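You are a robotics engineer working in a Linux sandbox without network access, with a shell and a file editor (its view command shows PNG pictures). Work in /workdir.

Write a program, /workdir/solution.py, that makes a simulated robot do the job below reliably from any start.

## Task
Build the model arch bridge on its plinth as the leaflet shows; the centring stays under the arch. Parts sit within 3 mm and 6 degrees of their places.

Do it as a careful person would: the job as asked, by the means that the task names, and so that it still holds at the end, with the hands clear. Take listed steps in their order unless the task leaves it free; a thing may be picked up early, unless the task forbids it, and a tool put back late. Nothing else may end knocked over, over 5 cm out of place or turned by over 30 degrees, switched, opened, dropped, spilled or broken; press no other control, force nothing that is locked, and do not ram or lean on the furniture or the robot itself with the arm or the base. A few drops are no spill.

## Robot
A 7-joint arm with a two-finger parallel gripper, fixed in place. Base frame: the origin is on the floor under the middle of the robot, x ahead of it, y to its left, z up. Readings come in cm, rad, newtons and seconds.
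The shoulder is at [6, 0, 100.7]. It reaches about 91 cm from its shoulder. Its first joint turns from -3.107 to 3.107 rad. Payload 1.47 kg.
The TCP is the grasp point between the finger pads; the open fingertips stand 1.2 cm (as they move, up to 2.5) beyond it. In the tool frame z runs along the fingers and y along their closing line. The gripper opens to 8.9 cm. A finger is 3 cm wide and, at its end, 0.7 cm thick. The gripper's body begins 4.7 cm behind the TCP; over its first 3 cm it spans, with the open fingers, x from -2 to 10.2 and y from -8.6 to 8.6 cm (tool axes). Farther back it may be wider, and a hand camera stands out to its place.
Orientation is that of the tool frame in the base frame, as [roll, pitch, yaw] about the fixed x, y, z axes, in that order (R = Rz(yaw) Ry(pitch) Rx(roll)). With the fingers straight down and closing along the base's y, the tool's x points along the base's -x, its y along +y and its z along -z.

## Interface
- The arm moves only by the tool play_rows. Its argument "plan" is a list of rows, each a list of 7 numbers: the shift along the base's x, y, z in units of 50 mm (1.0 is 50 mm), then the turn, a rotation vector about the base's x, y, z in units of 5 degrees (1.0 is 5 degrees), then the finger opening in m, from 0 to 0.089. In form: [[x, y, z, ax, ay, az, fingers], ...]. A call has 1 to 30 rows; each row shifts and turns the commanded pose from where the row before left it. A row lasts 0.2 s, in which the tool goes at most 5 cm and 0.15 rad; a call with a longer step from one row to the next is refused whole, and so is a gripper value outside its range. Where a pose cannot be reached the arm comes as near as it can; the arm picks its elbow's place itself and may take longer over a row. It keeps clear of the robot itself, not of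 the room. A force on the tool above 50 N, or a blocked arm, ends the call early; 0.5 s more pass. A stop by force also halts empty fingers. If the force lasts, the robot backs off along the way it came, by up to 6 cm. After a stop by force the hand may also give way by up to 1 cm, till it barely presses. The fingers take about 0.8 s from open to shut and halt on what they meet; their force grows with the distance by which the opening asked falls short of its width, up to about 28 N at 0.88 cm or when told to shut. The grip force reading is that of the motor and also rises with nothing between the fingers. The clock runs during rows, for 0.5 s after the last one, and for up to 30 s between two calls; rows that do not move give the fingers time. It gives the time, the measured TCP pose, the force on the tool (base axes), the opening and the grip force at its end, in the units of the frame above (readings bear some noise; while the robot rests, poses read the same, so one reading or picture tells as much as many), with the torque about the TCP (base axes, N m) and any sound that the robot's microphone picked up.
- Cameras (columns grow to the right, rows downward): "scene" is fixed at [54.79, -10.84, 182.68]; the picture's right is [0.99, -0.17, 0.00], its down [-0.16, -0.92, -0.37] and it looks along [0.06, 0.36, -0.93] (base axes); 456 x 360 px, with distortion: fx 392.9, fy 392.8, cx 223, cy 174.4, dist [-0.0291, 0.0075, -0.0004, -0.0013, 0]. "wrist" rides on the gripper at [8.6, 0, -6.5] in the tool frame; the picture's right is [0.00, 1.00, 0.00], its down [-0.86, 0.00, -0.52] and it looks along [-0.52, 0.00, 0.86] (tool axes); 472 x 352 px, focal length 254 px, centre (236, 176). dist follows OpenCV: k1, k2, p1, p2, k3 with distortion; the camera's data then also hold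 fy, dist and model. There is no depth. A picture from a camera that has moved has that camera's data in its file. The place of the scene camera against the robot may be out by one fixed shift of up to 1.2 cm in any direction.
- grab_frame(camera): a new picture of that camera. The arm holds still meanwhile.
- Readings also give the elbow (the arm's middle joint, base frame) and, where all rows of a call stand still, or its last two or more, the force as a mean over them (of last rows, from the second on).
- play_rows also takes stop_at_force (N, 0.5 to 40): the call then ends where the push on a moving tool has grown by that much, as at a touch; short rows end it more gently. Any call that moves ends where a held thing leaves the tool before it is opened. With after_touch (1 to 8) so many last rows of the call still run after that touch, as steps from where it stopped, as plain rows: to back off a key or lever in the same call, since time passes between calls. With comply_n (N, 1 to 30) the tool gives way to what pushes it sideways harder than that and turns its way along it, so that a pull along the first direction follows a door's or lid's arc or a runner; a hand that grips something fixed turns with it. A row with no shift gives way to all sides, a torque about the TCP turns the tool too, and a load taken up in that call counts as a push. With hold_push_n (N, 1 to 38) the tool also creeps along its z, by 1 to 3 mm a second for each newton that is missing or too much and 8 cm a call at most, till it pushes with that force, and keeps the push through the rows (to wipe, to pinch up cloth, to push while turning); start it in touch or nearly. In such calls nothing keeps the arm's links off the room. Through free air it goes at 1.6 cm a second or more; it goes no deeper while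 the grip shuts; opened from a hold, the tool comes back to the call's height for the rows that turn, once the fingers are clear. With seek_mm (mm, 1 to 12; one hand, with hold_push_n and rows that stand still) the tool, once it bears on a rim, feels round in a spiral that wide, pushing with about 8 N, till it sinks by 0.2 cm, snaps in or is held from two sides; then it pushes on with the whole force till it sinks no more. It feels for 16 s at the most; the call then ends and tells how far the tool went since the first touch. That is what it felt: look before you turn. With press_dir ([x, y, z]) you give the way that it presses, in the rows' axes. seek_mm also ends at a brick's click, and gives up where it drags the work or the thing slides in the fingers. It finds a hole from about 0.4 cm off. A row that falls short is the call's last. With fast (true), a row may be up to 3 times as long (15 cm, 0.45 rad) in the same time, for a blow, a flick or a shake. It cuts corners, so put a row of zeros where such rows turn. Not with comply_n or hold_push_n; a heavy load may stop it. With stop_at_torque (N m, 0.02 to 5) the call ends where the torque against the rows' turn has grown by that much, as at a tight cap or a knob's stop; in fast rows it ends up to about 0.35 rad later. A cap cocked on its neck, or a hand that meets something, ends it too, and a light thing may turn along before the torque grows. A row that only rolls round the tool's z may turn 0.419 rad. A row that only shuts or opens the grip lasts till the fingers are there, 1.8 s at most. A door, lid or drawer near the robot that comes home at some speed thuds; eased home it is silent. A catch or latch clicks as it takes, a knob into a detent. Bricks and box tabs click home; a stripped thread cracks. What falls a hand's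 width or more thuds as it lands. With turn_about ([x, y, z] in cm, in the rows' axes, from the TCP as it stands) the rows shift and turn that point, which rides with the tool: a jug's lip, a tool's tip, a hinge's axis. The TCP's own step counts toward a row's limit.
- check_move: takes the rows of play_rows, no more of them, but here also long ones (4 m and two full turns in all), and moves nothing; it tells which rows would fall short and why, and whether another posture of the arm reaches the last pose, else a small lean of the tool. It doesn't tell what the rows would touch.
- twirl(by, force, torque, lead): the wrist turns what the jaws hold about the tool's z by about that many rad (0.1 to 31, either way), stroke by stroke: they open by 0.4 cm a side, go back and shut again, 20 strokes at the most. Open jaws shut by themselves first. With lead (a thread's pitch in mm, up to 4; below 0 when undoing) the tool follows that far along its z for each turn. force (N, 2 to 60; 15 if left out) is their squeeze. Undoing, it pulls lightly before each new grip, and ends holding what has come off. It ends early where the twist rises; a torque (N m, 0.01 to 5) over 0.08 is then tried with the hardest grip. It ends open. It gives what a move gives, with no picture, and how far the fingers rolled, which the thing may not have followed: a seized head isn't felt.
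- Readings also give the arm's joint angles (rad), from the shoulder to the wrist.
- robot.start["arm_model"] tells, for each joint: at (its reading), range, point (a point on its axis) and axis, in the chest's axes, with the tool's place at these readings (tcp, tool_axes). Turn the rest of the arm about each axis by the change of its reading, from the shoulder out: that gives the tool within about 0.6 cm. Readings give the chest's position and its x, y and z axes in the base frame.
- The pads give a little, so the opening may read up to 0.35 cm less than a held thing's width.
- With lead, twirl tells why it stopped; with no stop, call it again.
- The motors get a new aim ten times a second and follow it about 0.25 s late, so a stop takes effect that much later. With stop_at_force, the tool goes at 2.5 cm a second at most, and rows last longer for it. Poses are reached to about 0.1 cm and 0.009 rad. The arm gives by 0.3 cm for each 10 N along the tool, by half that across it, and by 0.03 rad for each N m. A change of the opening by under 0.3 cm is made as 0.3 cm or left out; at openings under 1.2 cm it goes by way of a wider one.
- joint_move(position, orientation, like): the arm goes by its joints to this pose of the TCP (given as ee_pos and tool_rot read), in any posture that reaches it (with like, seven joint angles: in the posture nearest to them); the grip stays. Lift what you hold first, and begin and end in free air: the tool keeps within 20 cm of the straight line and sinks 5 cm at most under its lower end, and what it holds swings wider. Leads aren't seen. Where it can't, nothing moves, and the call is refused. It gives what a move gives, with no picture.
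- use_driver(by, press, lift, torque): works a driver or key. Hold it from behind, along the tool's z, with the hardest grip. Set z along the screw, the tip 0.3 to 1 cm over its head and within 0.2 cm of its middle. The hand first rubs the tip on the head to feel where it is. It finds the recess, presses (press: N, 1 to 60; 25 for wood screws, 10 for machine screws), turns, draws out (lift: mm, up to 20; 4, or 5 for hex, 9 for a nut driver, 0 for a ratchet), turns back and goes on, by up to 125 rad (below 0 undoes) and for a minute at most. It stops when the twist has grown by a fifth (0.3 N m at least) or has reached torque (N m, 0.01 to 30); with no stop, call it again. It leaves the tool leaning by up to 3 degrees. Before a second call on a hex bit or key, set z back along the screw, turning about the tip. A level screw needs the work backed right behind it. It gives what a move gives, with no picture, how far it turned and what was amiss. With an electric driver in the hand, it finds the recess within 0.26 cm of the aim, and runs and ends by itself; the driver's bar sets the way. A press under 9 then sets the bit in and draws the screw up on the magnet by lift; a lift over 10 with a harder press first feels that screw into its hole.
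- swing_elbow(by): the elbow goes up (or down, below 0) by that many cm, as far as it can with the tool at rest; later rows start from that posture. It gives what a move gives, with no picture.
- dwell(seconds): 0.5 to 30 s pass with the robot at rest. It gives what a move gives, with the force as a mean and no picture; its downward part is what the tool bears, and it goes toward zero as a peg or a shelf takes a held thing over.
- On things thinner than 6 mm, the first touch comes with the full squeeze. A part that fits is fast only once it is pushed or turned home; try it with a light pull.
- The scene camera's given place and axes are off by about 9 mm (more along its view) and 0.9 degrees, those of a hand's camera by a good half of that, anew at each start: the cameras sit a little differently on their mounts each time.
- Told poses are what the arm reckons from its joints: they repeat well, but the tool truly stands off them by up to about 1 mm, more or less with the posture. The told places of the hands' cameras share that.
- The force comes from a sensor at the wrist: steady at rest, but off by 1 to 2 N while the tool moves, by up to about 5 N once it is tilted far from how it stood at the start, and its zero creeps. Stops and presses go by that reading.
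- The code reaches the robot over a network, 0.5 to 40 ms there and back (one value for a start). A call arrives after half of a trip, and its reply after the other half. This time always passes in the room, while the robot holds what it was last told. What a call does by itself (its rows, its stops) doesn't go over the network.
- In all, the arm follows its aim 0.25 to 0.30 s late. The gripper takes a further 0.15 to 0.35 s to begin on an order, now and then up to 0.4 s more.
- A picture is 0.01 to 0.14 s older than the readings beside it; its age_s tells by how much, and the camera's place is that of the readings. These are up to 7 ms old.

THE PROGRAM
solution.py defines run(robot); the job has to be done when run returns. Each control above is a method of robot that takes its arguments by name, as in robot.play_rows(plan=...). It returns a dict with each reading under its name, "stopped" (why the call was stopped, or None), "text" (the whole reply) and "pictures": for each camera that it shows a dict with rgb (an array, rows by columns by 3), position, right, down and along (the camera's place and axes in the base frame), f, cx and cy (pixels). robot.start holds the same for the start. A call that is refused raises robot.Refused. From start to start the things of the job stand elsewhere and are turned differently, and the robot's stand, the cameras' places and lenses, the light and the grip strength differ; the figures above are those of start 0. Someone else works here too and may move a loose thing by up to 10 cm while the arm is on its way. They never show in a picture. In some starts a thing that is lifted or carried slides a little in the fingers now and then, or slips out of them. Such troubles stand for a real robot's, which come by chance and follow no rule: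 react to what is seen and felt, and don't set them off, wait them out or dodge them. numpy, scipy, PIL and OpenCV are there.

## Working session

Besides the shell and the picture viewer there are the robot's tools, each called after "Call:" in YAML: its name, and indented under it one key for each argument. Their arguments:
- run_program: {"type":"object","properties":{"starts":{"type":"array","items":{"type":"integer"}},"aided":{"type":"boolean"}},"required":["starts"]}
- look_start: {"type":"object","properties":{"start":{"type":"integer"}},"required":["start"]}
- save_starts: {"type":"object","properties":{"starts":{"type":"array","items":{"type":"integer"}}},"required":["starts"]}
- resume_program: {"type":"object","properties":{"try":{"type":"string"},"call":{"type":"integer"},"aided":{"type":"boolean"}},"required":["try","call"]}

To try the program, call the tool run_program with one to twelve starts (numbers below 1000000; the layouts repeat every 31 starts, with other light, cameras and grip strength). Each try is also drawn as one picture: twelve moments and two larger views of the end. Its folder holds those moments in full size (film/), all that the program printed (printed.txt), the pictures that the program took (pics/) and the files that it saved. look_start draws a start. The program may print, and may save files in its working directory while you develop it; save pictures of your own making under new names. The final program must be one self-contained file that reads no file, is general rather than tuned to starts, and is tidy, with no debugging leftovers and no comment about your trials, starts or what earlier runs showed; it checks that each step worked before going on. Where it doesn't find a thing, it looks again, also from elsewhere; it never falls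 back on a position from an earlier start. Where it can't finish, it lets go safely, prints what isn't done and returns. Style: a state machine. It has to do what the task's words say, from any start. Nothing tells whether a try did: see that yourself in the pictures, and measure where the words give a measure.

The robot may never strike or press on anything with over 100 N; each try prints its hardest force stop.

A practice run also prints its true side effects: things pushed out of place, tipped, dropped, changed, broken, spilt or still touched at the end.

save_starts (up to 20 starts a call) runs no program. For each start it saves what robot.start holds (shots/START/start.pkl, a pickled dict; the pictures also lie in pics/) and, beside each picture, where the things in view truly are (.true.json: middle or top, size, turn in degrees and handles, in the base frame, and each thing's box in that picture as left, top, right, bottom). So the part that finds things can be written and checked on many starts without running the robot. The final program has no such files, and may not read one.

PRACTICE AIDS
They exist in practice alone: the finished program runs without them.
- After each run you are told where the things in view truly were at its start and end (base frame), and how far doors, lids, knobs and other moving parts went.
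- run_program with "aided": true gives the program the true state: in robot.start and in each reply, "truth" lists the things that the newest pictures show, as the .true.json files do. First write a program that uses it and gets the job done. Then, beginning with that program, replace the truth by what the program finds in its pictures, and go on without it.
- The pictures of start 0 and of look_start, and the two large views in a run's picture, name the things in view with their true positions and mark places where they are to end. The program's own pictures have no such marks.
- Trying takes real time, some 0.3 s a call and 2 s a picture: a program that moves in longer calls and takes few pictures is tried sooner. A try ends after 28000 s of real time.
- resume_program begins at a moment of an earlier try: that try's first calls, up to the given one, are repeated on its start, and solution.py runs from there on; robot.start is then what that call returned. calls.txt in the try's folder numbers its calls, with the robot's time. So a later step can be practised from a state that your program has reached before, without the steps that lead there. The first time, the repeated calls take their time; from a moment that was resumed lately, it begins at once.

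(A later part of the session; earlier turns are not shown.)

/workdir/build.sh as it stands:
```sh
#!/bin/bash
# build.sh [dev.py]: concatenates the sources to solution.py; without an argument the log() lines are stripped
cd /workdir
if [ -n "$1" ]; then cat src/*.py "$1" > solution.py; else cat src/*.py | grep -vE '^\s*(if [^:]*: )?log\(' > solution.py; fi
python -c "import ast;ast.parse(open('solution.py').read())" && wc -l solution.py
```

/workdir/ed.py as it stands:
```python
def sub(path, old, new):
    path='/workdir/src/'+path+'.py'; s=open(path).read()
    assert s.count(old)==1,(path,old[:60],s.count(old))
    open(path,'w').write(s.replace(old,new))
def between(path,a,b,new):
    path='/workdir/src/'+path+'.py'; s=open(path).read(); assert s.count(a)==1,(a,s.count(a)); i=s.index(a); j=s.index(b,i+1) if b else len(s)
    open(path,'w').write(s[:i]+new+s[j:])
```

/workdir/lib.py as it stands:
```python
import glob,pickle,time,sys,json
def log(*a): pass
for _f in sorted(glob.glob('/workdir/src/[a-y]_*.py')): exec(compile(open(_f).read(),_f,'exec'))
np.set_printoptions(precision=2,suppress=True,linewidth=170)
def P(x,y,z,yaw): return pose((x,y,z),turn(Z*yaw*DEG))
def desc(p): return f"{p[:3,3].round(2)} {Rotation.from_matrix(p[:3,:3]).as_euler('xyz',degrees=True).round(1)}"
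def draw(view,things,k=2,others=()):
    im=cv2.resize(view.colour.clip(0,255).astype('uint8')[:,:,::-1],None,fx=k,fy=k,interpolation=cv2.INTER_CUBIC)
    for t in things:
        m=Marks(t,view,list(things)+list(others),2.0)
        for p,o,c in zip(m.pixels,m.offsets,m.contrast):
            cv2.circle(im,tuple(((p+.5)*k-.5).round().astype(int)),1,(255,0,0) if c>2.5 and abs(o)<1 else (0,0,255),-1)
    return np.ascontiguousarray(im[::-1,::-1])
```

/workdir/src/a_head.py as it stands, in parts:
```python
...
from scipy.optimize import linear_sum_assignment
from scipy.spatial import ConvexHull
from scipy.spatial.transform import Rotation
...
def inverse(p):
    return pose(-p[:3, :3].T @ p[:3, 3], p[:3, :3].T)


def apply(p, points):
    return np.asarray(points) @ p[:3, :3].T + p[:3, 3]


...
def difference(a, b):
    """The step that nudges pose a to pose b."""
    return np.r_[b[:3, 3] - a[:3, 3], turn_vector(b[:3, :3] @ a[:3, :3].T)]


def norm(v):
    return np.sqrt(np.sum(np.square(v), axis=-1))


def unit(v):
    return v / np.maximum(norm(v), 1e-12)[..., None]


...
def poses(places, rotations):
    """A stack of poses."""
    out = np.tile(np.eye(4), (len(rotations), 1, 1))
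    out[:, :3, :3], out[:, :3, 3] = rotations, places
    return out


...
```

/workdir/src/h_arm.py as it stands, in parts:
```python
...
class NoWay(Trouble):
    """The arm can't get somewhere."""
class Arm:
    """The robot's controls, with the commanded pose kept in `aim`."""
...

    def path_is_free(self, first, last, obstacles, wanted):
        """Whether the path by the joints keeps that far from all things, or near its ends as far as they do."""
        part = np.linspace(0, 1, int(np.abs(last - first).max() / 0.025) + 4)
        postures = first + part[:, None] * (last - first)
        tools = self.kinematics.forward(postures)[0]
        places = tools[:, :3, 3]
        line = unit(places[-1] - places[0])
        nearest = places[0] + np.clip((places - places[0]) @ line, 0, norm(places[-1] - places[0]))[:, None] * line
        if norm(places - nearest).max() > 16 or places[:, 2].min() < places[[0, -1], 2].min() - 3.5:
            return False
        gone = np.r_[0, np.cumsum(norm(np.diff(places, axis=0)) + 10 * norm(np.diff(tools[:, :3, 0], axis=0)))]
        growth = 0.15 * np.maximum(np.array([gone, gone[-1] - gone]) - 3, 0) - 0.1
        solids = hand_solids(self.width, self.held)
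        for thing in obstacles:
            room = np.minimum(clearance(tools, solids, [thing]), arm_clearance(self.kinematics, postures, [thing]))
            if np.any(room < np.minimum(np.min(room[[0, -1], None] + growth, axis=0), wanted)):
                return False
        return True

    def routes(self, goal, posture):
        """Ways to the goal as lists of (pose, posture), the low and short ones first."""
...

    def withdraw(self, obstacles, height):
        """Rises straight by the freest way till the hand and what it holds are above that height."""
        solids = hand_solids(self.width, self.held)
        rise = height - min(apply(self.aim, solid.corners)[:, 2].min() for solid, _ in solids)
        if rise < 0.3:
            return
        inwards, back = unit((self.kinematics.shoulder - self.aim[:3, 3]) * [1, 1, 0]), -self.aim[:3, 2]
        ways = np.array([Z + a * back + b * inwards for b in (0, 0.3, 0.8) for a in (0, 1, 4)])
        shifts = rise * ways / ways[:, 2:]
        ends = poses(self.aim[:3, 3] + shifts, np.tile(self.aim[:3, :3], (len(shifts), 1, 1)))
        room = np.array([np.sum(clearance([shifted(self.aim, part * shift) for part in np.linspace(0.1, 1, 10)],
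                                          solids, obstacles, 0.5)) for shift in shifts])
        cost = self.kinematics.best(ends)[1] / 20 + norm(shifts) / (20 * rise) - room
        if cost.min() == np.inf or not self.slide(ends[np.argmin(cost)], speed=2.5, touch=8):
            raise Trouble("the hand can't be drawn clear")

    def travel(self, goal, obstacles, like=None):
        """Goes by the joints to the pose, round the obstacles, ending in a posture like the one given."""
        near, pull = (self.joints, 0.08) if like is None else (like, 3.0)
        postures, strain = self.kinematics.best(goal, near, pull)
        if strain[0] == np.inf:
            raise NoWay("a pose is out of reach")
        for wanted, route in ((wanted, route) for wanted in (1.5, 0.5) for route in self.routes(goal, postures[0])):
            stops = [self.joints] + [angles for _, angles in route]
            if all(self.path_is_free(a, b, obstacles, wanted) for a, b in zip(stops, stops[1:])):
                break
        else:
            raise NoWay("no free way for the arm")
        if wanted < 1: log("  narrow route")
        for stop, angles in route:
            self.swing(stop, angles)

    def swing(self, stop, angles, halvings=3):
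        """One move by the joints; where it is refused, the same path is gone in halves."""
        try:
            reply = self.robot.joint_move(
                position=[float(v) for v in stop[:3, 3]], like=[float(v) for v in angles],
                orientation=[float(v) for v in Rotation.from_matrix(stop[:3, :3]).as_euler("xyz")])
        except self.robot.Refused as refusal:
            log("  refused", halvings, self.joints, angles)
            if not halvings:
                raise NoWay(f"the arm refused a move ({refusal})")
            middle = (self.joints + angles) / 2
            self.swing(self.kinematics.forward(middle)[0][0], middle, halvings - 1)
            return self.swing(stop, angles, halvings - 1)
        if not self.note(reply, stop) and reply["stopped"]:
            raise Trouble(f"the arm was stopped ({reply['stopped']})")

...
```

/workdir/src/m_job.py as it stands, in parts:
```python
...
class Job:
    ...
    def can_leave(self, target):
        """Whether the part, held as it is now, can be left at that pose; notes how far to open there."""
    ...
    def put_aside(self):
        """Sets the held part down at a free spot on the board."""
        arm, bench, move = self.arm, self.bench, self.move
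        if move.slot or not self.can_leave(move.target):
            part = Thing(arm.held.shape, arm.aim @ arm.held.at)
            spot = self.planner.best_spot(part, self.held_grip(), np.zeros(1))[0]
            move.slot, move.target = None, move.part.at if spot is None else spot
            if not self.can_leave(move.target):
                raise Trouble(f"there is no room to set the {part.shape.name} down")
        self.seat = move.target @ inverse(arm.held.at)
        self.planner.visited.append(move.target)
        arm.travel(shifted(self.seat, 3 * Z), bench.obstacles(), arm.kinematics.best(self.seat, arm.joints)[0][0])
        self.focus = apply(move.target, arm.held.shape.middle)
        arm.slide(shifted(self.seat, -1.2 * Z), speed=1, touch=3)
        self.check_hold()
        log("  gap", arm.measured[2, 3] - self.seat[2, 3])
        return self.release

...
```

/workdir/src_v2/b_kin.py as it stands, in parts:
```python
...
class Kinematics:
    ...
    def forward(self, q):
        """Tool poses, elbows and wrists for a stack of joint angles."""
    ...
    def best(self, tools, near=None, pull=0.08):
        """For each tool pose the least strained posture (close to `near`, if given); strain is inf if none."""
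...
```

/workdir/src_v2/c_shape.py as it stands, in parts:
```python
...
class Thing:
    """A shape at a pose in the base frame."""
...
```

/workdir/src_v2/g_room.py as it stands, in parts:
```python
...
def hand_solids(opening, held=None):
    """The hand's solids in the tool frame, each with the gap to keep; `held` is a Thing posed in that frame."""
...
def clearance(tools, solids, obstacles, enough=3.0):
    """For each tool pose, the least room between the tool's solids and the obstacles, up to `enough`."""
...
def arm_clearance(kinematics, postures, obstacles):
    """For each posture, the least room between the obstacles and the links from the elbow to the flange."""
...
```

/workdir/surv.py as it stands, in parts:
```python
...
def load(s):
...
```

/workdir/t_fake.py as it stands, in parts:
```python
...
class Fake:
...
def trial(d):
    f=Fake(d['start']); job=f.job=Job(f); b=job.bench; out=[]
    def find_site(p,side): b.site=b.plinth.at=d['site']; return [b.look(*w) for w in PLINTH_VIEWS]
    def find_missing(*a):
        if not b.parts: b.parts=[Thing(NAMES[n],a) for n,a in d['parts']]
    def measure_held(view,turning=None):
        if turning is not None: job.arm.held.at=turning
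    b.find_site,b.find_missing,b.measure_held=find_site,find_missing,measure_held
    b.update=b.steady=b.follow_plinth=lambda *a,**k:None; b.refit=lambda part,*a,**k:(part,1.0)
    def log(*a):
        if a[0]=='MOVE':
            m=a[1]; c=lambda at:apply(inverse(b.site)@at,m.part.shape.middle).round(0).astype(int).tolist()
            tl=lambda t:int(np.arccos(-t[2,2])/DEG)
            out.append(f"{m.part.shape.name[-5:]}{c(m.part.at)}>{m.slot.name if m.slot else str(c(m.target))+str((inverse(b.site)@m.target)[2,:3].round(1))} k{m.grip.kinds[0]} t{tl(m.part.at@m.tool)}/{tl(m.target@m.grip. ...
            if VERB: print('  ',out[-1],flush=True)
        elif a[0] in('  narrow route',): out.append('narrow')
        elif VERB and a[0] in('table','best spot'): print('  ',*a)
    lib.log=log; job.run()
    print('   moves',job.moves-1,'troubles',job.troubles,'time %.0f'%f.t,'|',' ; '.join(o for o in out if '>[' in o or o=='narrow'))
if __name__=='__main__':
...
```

```bash
cd /workdir && cat > t_route.py <<'EOF'
import lib,t_fake
from lib import *
import collections
orig=Arm.travel
def travel(self,goal,obstacles,like=None):
    try: return orig(self,goal,obstacles,like)
    except NoWay as e:
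        if self.held:
            pickle.dump(dict(start=self.robot.start,q=self.joints,aim=self.aim,w=self.width,held=(self.held.shape.name,self.held.at),goal=goal,like=like,obs=[(o.shape.name,o.at) for o in obstacles]),open('v/noway.pkl','wb')); sys.exit()
        raise
Arm.travel=travel
t_fake.trial(pickle.load(open('lay/6.pkl','rb')))
EOF
cat > t_route2.py <<'EOF'
import lib,t_fake
from lib import *
d=pickle.load(open('v/noway.pkl','rb')); S={v.name:v for v in vars(lib).values() if isinstance(v,Shape)}
f=t_fake.Fake(d['start']); arm=Arm(f); f.q=d['q']; f.p=d['aim']; f.w=d['w']; arm.reading=f.rep(); arm.aim=d['aim']; arm.held=Thing(S[d['held'][0]],d['held'][1])
obs=[Thing(S[n],a) for n,a in d['obs']]; K=arm.kinematics; site=obs[0].at
q1=K.best(d['goal'],d['like'],3.0)[0][0]; print(d['q'],q1,d['like'])
def why(first,last,wanted=0.5):
    part=np.linspace(0,1,int(np.abs(last-first).max()/0.025)+4); P=first+part[:,None]*(last-first); T=K.forward(P)[0]; pl=T[:,:3,3]
    line=unit(pl[-1]-pl[0]); ne=pl[0]+np.clip((pl-pl[0])@line,0,norm(pl[-1]-pl[0]))[:,None]*line
    o=[]
    if norm(pl-ne).max()>16: o.append('off%.0f'%norm(pl-ne).max())
    if pl[:,2].min()<pl[[0,-1],2].min()-3.5: o.append('sink%.0f'%(pl[[0,-1],2].min()-pl[:,2].min()))
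    for t in obs:
        if not arm.path_is_free.__func__(arm,first,last,[t],wanted) and not o: o.append(t.shape.name+'%.1f'%clearance(T,hand_solids(arm.width,arm.held),[t]).min())
    return ','.join(o) or 'ok'
for r in arm.routes(d['goal'],q1):
    st=[arm.joints]+[a for _,a in r]; print([apply(inverse(site),p[:3,3]).round(0).tolist() for p,_ in r],[why(a,b) for a,b in zip(st,st[1:])])
EOF
export OMP_NUM_THREADS=1; python t_route.py; python t_route2.py | cut -c1-200 | head -70
```

```text
[-0.06  1.04  0.26  1.05  0.74  0.48 -1.31] [ 1.4   0.72 -0.25  1.42 -0.62  1.44  2.18] [ 1.4   0.76 -0.26  1.44 -0.62  1.39  2.21]
[[-29.0, 5.0, 7.0]] ['sink7']
[[27.0, 14.0, 9.0], [-29.0, 5.0, 7.0]] ['ok', 'sink8']
[[-29.0, 5.0, 9.0], [-29.0, 5.0, 7.0]] ['sink6', 'ok']
[[27.0, 14.0, 9.0], [-1.0, 10.0, 9.0], [-29.0, 5.0, 9.0], [-29.0, 5.0, 7.0]] ['ok', 'board-1.4', 'board-4.2', 'ok']
[[27.0, 14.0, 9.0], [-29.0, 5.0, 9.0], [-29.0, 5.0, 7.0]] ['ok', 'sink8', 'ok']
[[27.0, 14.0, 12.0], [-29.0, 5.0, 7.0]] ['ok', 'sink6']
[[-29.0, 5.0, 12.0], [-29.0, 5.0, 7.0]] ['sink5', 'ok']
[[27.0, 14.0, 12.0], [-1.0, 10.0, 12.0], [-29.0, 5.0, 12.0], [-29.0, 5.0, 7.0]] ['ok', 'leaflet-4.4', 'board-1.1', 'ok']
[[27.0, 14.0, 12.0], [-29.0, 5.0, 12.0], [-29.0, 5.0, 7.0]] ['ok', 'sink8', 'ok']
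[[27.0, 14.0, 15.0], [-29.0, 5.0, 7.0]] ['ok', 'sink5']
[[-29.0, 5.0, 15.0], [-29.0, 5.0, 7.0]] ['sink4', 'ok']
[[27.0, 14.0, 15.0], [-1.0, 10.0, 15.0], [-29.0, 5.0, 15.0], [-29.0, 5.0, 7.0]] ['ok', 'leaflet-5.4', 'leaflet-2.5', 'ok']
[[27.0, 14.0, 15.0], [-29.0, 5.0, 15.0], [-29.0, 5.0, 7.0]] ['ok', 'sink8', 'ok']
[[27.0, 14.0, 18.0], [-29.0, 5.0, 7.0]] ['ok', 'sink4']
[[-29.0, 5.0, 18.0], [-29.0, 5.0, 7.0]] ['board-2.7', 'ok']
[[27.0, 14.0, 18.0], [-1.0, 10.0, 18.0], [-29.0, 5.0, 18.0], [-29.0, 5.0, 7.0]] ['ok', 'leaflet-7.7', 'leaflet-1.6', 'ok']
[[27.0, 14.0, 18.0], [-29.0, 5.0, 18.0], [-29.0, 5.0, 7.0]] ['ok', 'sink8', 'ok']
[[27.0, 14.0, 22.0], [-29.0, 5.0, 7.0]] ['ok', 'board-4.2']
[[-29.0, 5.0, 22.0], [-29.0, 5.0, 7.0]] ['board-1.3', 'ok']
[[27.0, 14.0, 22.0], [-1.0, 10.0, 22.0], [-29.0, 5.0, 22.0], [-29.0, 5.0, 7.0]] ['ok', 'leaflet-7.6', 'leaflet-0.4', 'ok']
[[27.0, 14.0, 22.0], [-29.0, 5.0, 22.0], [-29.0, 5.0, 7.0]] ['ok', 'sink8', 'ok']
[[27.0, 14.0, 26.0], [-29.0, 5.0, 7.0]] ['ok', 'board-3.3']
[[-29.0, 5.0, 26.0], [-29.0, 5.0, 7.0]] ['board0.2', 'ok']
[[27.0, 14.0, 26.0], [-1.0, 10.0, 26.0], [-29.0, 5.0, 26.0], [-29.0, 5.0, 7.0]] ['ok', 'leaflet-6.4', 'ok', 'ok']
[[27.0, 14.0, 26.0], [-29.0, 5.0, 26.0], [-29.0, 5.0, 7.0]] ['ok', 'sink8', 'ok']
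[[-29.0, 5.0, 32.0], [-29.0, 5.0, 7.0]] ['off17', 'ok']
[[-1.0, 10.0, 19.0], [-29.0, 5.0, 32.0], [-29.0, 5.0, 7.0]] ['leaflet-5.6', 'leaflet-1.4', 'ok']
[[-1.0, 10.0, 7.0], [-29.0, 5.0, 7.0]] ['desk-2.3', 'board-6.2']
[[20.0, 5.0, 9.0], [-29.0, 5.0, 7.0]] ['leaflet-2.4', 'sink8']
[[-28.0, -4.0, 9.0], [-29.0, 5.0, 7.0]] ['sink6', 'centring-2.1']
[[20.0, 5.0, 9.0], [-4.0, 0.0, 9.0], [-28.0, -4.0, 9.0], [-29.0, 5.0, 7.0]] ['leaflet-2.4', 'leaflet-2.9', 'board-5.0', 'centring-2.1']
[[20.0, 5.0, 9.0], [-28.0, -4.0, 9.0], [-29.0, 5.0, 7.0]] ['leaflet-2.4', 'sink8', 'centring-2.1']
[[20.0, 5.0, 12.0], [-29.0, 5.0, 7.0]] ['leaflet-2.2', 'sink7']
[[-28.0, -4.0, 12.0], [-29.0, 5.0, 7.0]] ['sink4', 'centring-0.7']
[[20.0, 5.0, 12.0], [-4.0, 0.0, 12.0], [-28.0, -4.0, 12.0], [-29.0, 5.0, 7.0]] ['leaflet-2.2', 'leaflet-1.8', 'board-1.9', 'centring-0.7']
[[20.0, 5.0, 12.0], [-28.0, -4.0, 12.0], [-29.0, 5.0, 7.0]] ['leaflet-2.2', 'sink8', 'centring-0.7']
[[20.0, 5.0, 15.0], [-29.0, 5.0, 7.0]] ['leaflet-1.9', 'sink6']
[[-28.0, -4.0, 15.0], [-29.0, 5.0, 7.0]] ['off16', 'centring0.2']
[[20.0, 5.0, 15.0], [-4.0, 0.0, 15.0], [-28.0, -4.0, 15.0], [-29.0, 5.0, 7.0]] ['leaflet-1.9', 'leaflet-1.1', 'plinth-0.5', 'centring0.2']
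[[20.0, 5.0, 15.0], [-28.0, -4.0, 15.0], [-29.0, 5.0, 7.0]] ['leaflet-1.9', 'sink8', 'centring0.2']
[[20.0, 5.0, 18.0], [-29.0, 5.0, 7.0]] ['leaflet-1.6', 'sink5']
[[-28.0, -4.0, 18.0], [-29.0, 5.0, 7.0]] ['off17', 'ok']
[[20.0, 5.0, 18.0], [-4.0, 0.0, 18.0], [-28.0, -4.0, 18.0], [-29.0, 5.0, 7.0]] ['leaflet-1.6', 'leaflet-0.2', 'pier-5.9', 'ok']
[[20.0, 5.0, 18.0], [-28.0, -4.0, 18.0], [-29.0, 5.0, 7.0]] ['leaflet-1.6', 'sink8', 'ok']
[[20.0, 5.0, 22.0], [-29.0, 5.0, 7.0]] ['leaflet-1.3', 'board-6.3']
[[-28.0, -4.0, 22.0], [-29.0, 5.0, 7.0]] ['off17', 'ok']
[[20.0, 5.0, 22.0], [-4.0, 0.0, 22.0], [-28.0, -4.0, 22.0], [-29.0, 5.0, 7.0]] ['leaflet-1.3', 'ok', 'pier-2.5', 'ok']
[[20.0, 5.0, 22.0], [-28.0, -4.0, 22.0], [-29.0, 5.0, 7.0]] ['leaflet-1.3', 'sink8', 'ok']
[[20.0, 5.0, 26.0], [-29.0, 5.0, 7.0]] ['leaflet-0.9', 'board-4.9']
[[-28.0, -4.0, 26.0], [-29.0, 5.0, 7.0]] ['off18', 'ok']
[[20.0, 5.0, 26.0], [-4.0, 0.0, 26.0], [-28.0, -4.0, 26.0], [-29.0, 5.0, 7.0]] ['leaflet-0.9', 'ok', 'ok', 'ok']
[[20.0, 5.0, 26.0], [-28.0, -4.0, 26.0], [-29.0, 5.0, 7.0]] ['leaflet-0.9', 'sink8', 'ok']
[[20.0, 4.0, 32.0], [-29.0, 5.0, 7.0]] ['leaflet-0.4', 'board-2.9']
[[-28.0, -4.0, 32.0], [-29.0, 5.0, 7.0]] ['off19', 'ok']
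[[20.0, 4.0, 32.0], [-4.0, 0.0, 32.0], [-28.0, -4.0, 32.0], [-29.0, 5.0, 7.0]] ['leaflet-0.4', 'ok', 'ok', 'ok']
[[20.0, 4.0, 32.0], [-28.0, -4.0, 32.0], [-29.0, 5.0, 7.0]] ['leaflet-0.4', 'sink9', 'ok']
[[20.0, 4.0, 38.0], [-29.0, 5.0, 7.0]] ['leaflet0.1', 'board-1.1']
[[-28.0, -4.0, 38.0], [-29.0, 5.0, 7.0]] ['off20', 'ok']
[[20.0, 4.0, 38.0], [-4.0, 0.0, 38.0], [-28.0, -4.0, 38.0], [-29.0, 5.0, 7.0]] ['leaflet0.1', 'ok', 'ok', 'ok']
[[20.0, 4.0, 38.0], [-28.0, -4.0, 38.0], [-29.0, 5.0, 7.0]] ['leaflet0.1', 'sink9', 'ok']
[[13.0, -5.0, 9.0], [-29.0, 5.0, 7.0]] ['leaflet-2.1', 'sink7']
[[-27.0, -12.0, 9.0], [-29.0, 5.0, 7.0]] ['off18,sink5', 'centring-2.2']
[[13.0, -5.0, 9.0], [-7.0, -9.0, 9.0], [-27.0, -12.0, 9.0], [-29.0, 5.0, 7.0]] ['leaflet-2.1', 'plinth-2.6', 'board-5.1', 'centring-2.2']
[[13.0, -5.0, 9.0], [-27.0, -12.0, 9.0], [-29.0, 5.0, 7.0]] ['leaflet-2.1', 'sink7', 'centring-2.2']
[[13.0, -5.0, 12.0], [-29.0, 5.0, 7.0]] ['leaflet-2.9', 'sink5']
[[-27.0, -12.0, 12.0], [-29.0, 5.0, 7.0]] ['off19', 'centring-1.3']
[[13.0, -5.0, 12.0], [-7.0, -9.0, 12.0], [-27.0, -12.0, 12.0], [-29.0, 5.0, 7.0]] ['leaflet-2.9', 'plinth-0.2', 'board-2.0', 'centring-1.3']
[[13.0, -5.0, 12.0], [-27.0, -12.0, 12.0], [-29.0, 5.0, 7.0]] ['leaflet-2.9', 'sink7', 'centring-1.3']
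[[13.0, -5.0, 15.0], [-29.0, 5.0, 7.0]] ['leaflet-2.9', 'sink4']
```

```bash
cd /workdir && python - <<'EOF'
from ed import *
between('h_arm','    def path_is_free(','    def withdraw(','''    def room(self, postures, thing):
        """For each posture, the room between the thing and the arm with what it holds."""
        tools, solids = self.kinematics.forward(postures)[0], hand_solids(self.width, self.held)
        return np.minimum(clearance(tools, solids, [thing]), arm_clearance(self.kinematics, postures, [thing]))

    def path_is_free(self, first, last, obstacles, wanted):
        """Whether the path by the joints keeps that far from all things, or near its ends as far as they do."""
        part = np.linspace(0, 1, int(np.abs(last - first).max() / 0.025) + 4)
        postures = first + part[:, None] * (last - first)
        tools = self.kinematics.forward(postures)[0]
        places = tools[:, :3, 3]
        line = unit(places[-1] - places[0])
        nearest = places[0] + np.clip((places - places[0]) @ line, 0, norm(places[-1] - places[0]))[:, None] * line
        if norm(places - nearest).max() > 16 or places[:, 2].min() < places[[0, -1], 2].min() - 3.5:
            return False
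        gone = np.r_[0, np.cumsum(norm(np.diff(places, axis=0)) + 10 * norm(np.diff(tools[:, :3, 0], axis=0)))]
        growth = 0.15 * np.maximum(np.array([gone, gone[-1] - gone]) - 3, 0) - 0.1
        rooms = (self.room(postures, thing) for thing in obstacles)
        return all(np.all(room >= np.minimum(np.min(room[[0, -1], None] + growth, axis=0), wanted)) for room in rooms)

    def stops(self, last, obstacles, wanted):
        """The present posture, the last one, and free ones in between: higher up, and nearer to the robot."""
        postures, ends = [self.joints, last], self.kinematics.forward([self.joints, last])[0][:, :3, 3]
        for part in np.linspace(0, 1, 7):
            near, place = self.joints + part * (last - self.joints), ends[0] + part * (ends[1] - ends[0])
            places = [place + rise * Z + inwards * (self.kinematics.shoulder - place) * (X + Y)
                      for rise in (0, 3, 6, 10, 14, 19, 25, 32) for inwards in (0, 0.1, 0.2, 0.32)]
            tools = poses(places, [self.kinematics.forward(near)[0][0, :3, :3]] * len(places))
            angles, strains = self.kinematics.best(tools, near, 2.0)
            postures += list(angles[strains < np.inf])
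        postures = np.array(postures)
        for thing in obstacles:
            room, apart = self.room(postures, thing), norm(postures[:, None] - postures[:2])
            postures = postures[room >= np.minimum(np.min(room[:2] + apart, axis=1) - 0.1, wanted)]
        return postures

    def route(self, last, obstacles, wanted):
        """The postures that lead on a free way to the last one, or None; each leg is only checked once it is needed."""
        if self.path_is_free(self.joints, last, obstacles, wanted):
            return [last]
        stops = self.stops(last, obstacles, wanted)
        places = self.kinematics.forward(stops)[0][:, :3, 3]
        lengths = (norm(stops[:, None] - stops) + norm(places[:, None] - places) / 20) ** 2 + 0.3

        @functools.lru_cache(maxsize=None)
        def free(a, b):
            return self.path_is_free(stops[a], stops[b], obstacles, wanted)

        for _ in range(80):
            before, way = dijkstra(lengths, indices=0, return_predecessors=True)[1], [1]
            while way[0] > 0:
                way.insert(0, before[way[0]])
            if way[0] < 0:
                break
            blocked = [leg for leg in zip(way, way[1:]) if not free(*leg)]
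            if not blocked:
                short = [0]
                while short[-1] != 1:
                    short.append(next(stop for stop in way[::-1] if free(short[-1], stop)))
                return list(stops[short[1:]])
            lengths[tuple(np.transpose(blocked))] = np.inf
        return None

''')
between('h_arm','        for wanted, route in (','    def swing(','''        route = self.route(postures[0], obstacles, 1.5) or self.route(postures[0], obstacles, 0.5)
        if not route:
            raise NoWay("no free way for the arm")
        if len(route) > 1: log("  route", len(route))
        for angles in route:
            self.swing(angles)

''')
sub('h_arm','''    def swing(self, stop, angles, halvings=3):
        """One move by the joints; where it is refused, the same path is gone in halves."""
''','''    def swing(self, angles, halvings=3):
        """One move by the joints; where it is refused, the same path is gone in halves."""
        stop = self.kinematics.forward(angles)[0][0]
''')
sub('h_arm','''            middle = (self.joints + angles) / 2
            self.swing(self.kinematics.forward(middle)[0][0], middle, halvings - 1)
            return self.swing(stop, angles, halvings - 1)
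''','''            self.swing((self.joints + angles) / 2, halvings - 1)
            return self.swing(angles, halvings - 1)
''')
sub('a_head','from scipy.spatial import ConvexHull','from scipy.sparse.csgraph import dijkstra\nfrom scipy.spatial import ConvexHull')
EOF
cat > t_route2.py <<'EOF'
import lib,t_fake
from lib import *
d=pickle.load(open('v/noway.pkl','rb')); S={v.name:v for v in vars(lib).values() if isinstance(v,Shape)}
f=t_fake.Fake(d['start']); arm=Arm(f); f.q=d['q']; f.p=d['aim']; f.w=d['w']; arm.reading=f.rep(); arm.aim=d['aim']; arm.held=Thing(S[d['held'][0]],d['held'][1])
obs=[Thing(S[n],a) for n,a in d['obs']]; K=arm.kinematics; site=obs[0].at
q1=K.best(d['goal'],d['like'],3.0)[0][0]; print(d['q'],q1,d['like'], difference(K.forward(q1)[0][0],d['goal'])*1000)
for w in (1.5,.5):
    t=time.time(); print(len(arm.stops(q1,obs,w))); r=arm.route(q1,obs,w); print(time.time()-t)
    for q in r or []: print(q,apply(inverse(site),K.forward(q)[0][0,:3,3]))
EOF
export OMP_NUM_THREADS=1; python t_route2.py; python -c "
import json;d=json.load(open('shots/1/pics/000_scene.true.json'));print(json.dumps(d)[:1500])"
```

```text
[-0.06  1.04  0.26  1.05  0.74  0.48 -1.31] [ 1.4   0.72 -0.25  1.42 -0.62  1.44  2.18] [ 1.4   0.76 -0.26  1.44 -0.62  1.39  2.21] [-0. -0. -0. -0.  0.  0.]
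122
0.6080262660980225
[-0.    0.9   0.11  0.79  0.6   0.83 -0.98] [27.44 14.45 24.91]
[-0.06  0.5   0.13  1.08  0.58  0.92 -0.91] [22.55  7.79 37.89]
[ 0.46  0.34 -0.03  1.32  0.08  1.44  0.22] [-3.02  3.55 25.55]
[ 0.71  0.55 -0.03  1.13 -0.21  1.52  0.79] [-10.47   8.13  20.79]
[ 1.09  0.54 -0.18  1.32 -0.43  1.5   1.42] [-19.94   6.56  17.01]
[ 1.4   0.72 -0.25  1.42 -0.62  1.44  2.18] [-29.39   4.99   7.23]
135
0.8424904346466064
[-0.06  0.5   0.13  1.08  0.58  0.92 -0.91] [22.55  7.79 37.89]
[ 0.46  0.34 -0.03  1.32  0.08  1.44  0.22] [-3.02  3.55 25.55]
[ 1.09  0.54 -0.18  1.32 -0.43  1.5   1.42] [-19.94   6.56  17.01]
[ 1.4   0.72 -0.25  1.42 -0.62  1.44  2.18] [-29.39   4.99   7.23]
{"time_s": 0.0, "things": [{"name": "bridge pier", "centre": [68.3, 19.9, 86.8], "size": [7.0, 4.4, 10.6], "yaw": -90.0, "tilt": 0, "foot_top_z": [81.5, 92.1], "box": [119, 116, 144, 144]}, {"name": "bridge pier", "centre": [68.4, -26.8, 86.8], "size": [7.0, 4.4, 10.6], "yaw": -70.0, "tilt": 0, "foot_top_z": [81.5, 92.1], "box": [278, 109, 312, 143]}, {"name": "arch centring", "centre": [58.0, 25.1, 84.7], "size": [12.9, 4.4, 6.3], "yaw": -101.0, "tilt": 0, "foot_top_z": [81.5, 87.8], "box": [88, 156, 131, 180]}, {"name": "arch stone", "centre": [45.5, 28.0, 82.9], "size": [4.3, 4.4, 2.7], "yaw": -17.0, "tilt": 0, "foot_top_z": [81.5, 84.2], "box": [90, 202, 112, 221]}, {"name": "arch stone", "centre": [50.2, 17.3, 82.9], "size": [4.3, 4.4, 2.7], "yaw": -12.0, "tilt": 0, "foot_top_z": [81.5, 84.2], "box": [130, 194, 139, 201]}, {"name": "arch stone", "centre": [55.8, -33.9, 82.9], "size": [4.3, 4.4, 2.7], "yaw": 0.0, "tilt": 0, "foot_top_z": [81.5, 84.2], "box": [312, 163, 329, 179]}, {"name": "arch stone", "centre": [62.1, -35.9, 82.3], "size": [4.3, 4.4, 2.7], "yaw": 178.0, "tilt":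 30, "foot_top_z": [80.0, 84.6], "box": [316, 142, 334, 159]}, {"name": "keystone", "centre": [57.5, -21.2, 83.1], "size": [4.5, 4.4, 3.2], "yaw": -74.0, "tilt": 0, "foot_top_z": [81.5, 84.7], "box": [266, 156, 286, 177]}, {"name": "roadway", "centre": [48.0, -0.5, 82.4], "size": [27.0, 4.4, 1.9], "yaw": -89.0, "tilt": 0, "foot_top_z": [81.5, 83.4], "box": [189, 191, 253, 211]}, {"name": "model bo
```

```bash
cd /workdir && python - <<'EOF'
from ed import *
sub('m_job','''        if move.slot or not self.can_leave(move.target):
            part''','''        tried = any(move.target is at for at in self.planner.visited)
        if move.slot or tried or not self.can_leave(move.target):
            part''')
EOF
sed -i "s/elif a\[0\] in('  narrow route',): out.append('narrow')/elif a[0]=='  route': job.legs+=a[1]-1/; s/lib.log=log; job.run()/lib.log=log; job.legs=0; job.run()/; s/'time %.0f'%f.t,'|'/'time %.0f'%f.t,'legs',job.legs,'|'/" t_fake.py
export OMP_NUM_THREADS=1; (timeout 570 python t_fake.py 6 0 1 2 3 4 5 7 8 > v/f1.txt 2>&1 &  timeout 570 python t_fake.py 26 16 9 10 11 12 13 19 21 > v/f2.txt 2>&1; wait); cat v/f1.txt v/f2.txt | cut -c1-260 | paste -s -d' ' | sed 's/layout/\nlayout/g' | tr -s ' '
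```

```text
layout 6 The bridge stands. moves 13 troubles 0 time 503 legs 36 | pier[29, 20, 1]>[-24, 5, 2][0. 1. 0.] k240 t50/49 ASKEW9 ; pier[-24, 5, 2]>[-24, 5, 5][ 0. -0. 1.] k147 t20/69 ; stone[35, -11, 1]>[-22, -5, 1][-0. -0. 1.] k251 t21/29 ; stone[37, 0, 0]>[-28, -1, 2][1. 0. 0.2] k29 cpu 116 
layout 0 The bridge stands. moves 10 troubles 0 time 417 legs 25 | pier[37, 7, 5]>[22, 3, 5][0. 0. 1.] k25 t53/69 ASKEW10 cpu 75 
layout 1 The bridge stands. moves 9 troubles 0 time 407 legs 23 | cpu 58 
layout 2 The bridge stands. moves 10 troubles 0 time 421 legs 27 | stone[37, 0, 1]>[-22, 5, 2][-1. 0. 0.2] k124 t59/31 cpu 73 
layout 3 The bridge stands. moves 10 troubles 0 time 412 legs 21 | stone[20, -1, 1]>[20, -11, 1][ 0. -0. 1.] k255 t9/9 cpu 68 
layout 4 The bridge stands. moves 9 troubles 0 time 376 legs 19 | cpu 56 
layout 5 FAKE posture jump [-0.01 -0. 0.23 2.09 -0.01 1.07 0.99] [ 1.09 0. -0.87 2.1 -0.01 1.05 0.99] The bridge stands. moves 9 troubles 0 time 370 legs 15 | cpu 61 
layout 7 The bridge stands. moves 9 troubles 0 time 388 legs 22 | cpu 60 
layout 8 
layout 26 The bridge stands. moves 11 troubles 0 time 458 legs 27 | pier[29, 19, 1]>[-24, 5, 2][ 0. -1. 0.] k267 t40/39 ; pier[-24, 5, 2]>[22, -13, 5][-0. -0. 1.] k161 t20/70 cpu 96 
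layout 16 put_aside: no free way for the arm The bridge stands. moves 12 troubles 1 time 504 legs 36 | pier[24, 19, 1]>[-24, 5, 2][ 0. -1. 0.] k232 t50/50 ASKEW10 ; pier[-24, 5, 2]>[-22, 5, 2][-0. -1. 0.] k227 t0/0 ; pier[-22, 5, 2]>[-24, 5, 5][0. 0. 1.] k158 t50/39 cpu 87 
layout 9 The bridge stands. moves 9 troubles 0 time 370 legs 14 | cpu 53 
layout 10 The bridge stands. moves 9 troubles 0 time 372 legs 25 | cpu 56 
layout 11 The bridge stands. moves 9 troubles 0 time 366 legs 20 | cpu 61 
layout 12 The bridge stands. moves 9 troubles 0 time 379 legs 19 | cpu 56 
layout 13 The bridge stands. moves 9 troubles 0 time 376 legs 19 | cpu 60 
layout 19 The bridge stands. moves 10 troubles 0 time 417 legs 23 | pier[-31, 18, 1]>[-28, -3, 2][ 0. -1. 0.] k165 t20/20 cpu 65 
layout 21
```

```bash
cd /workdir && ./build.sh dev.py && cp -r src src_v3
```

```text
2025 solution.py
```

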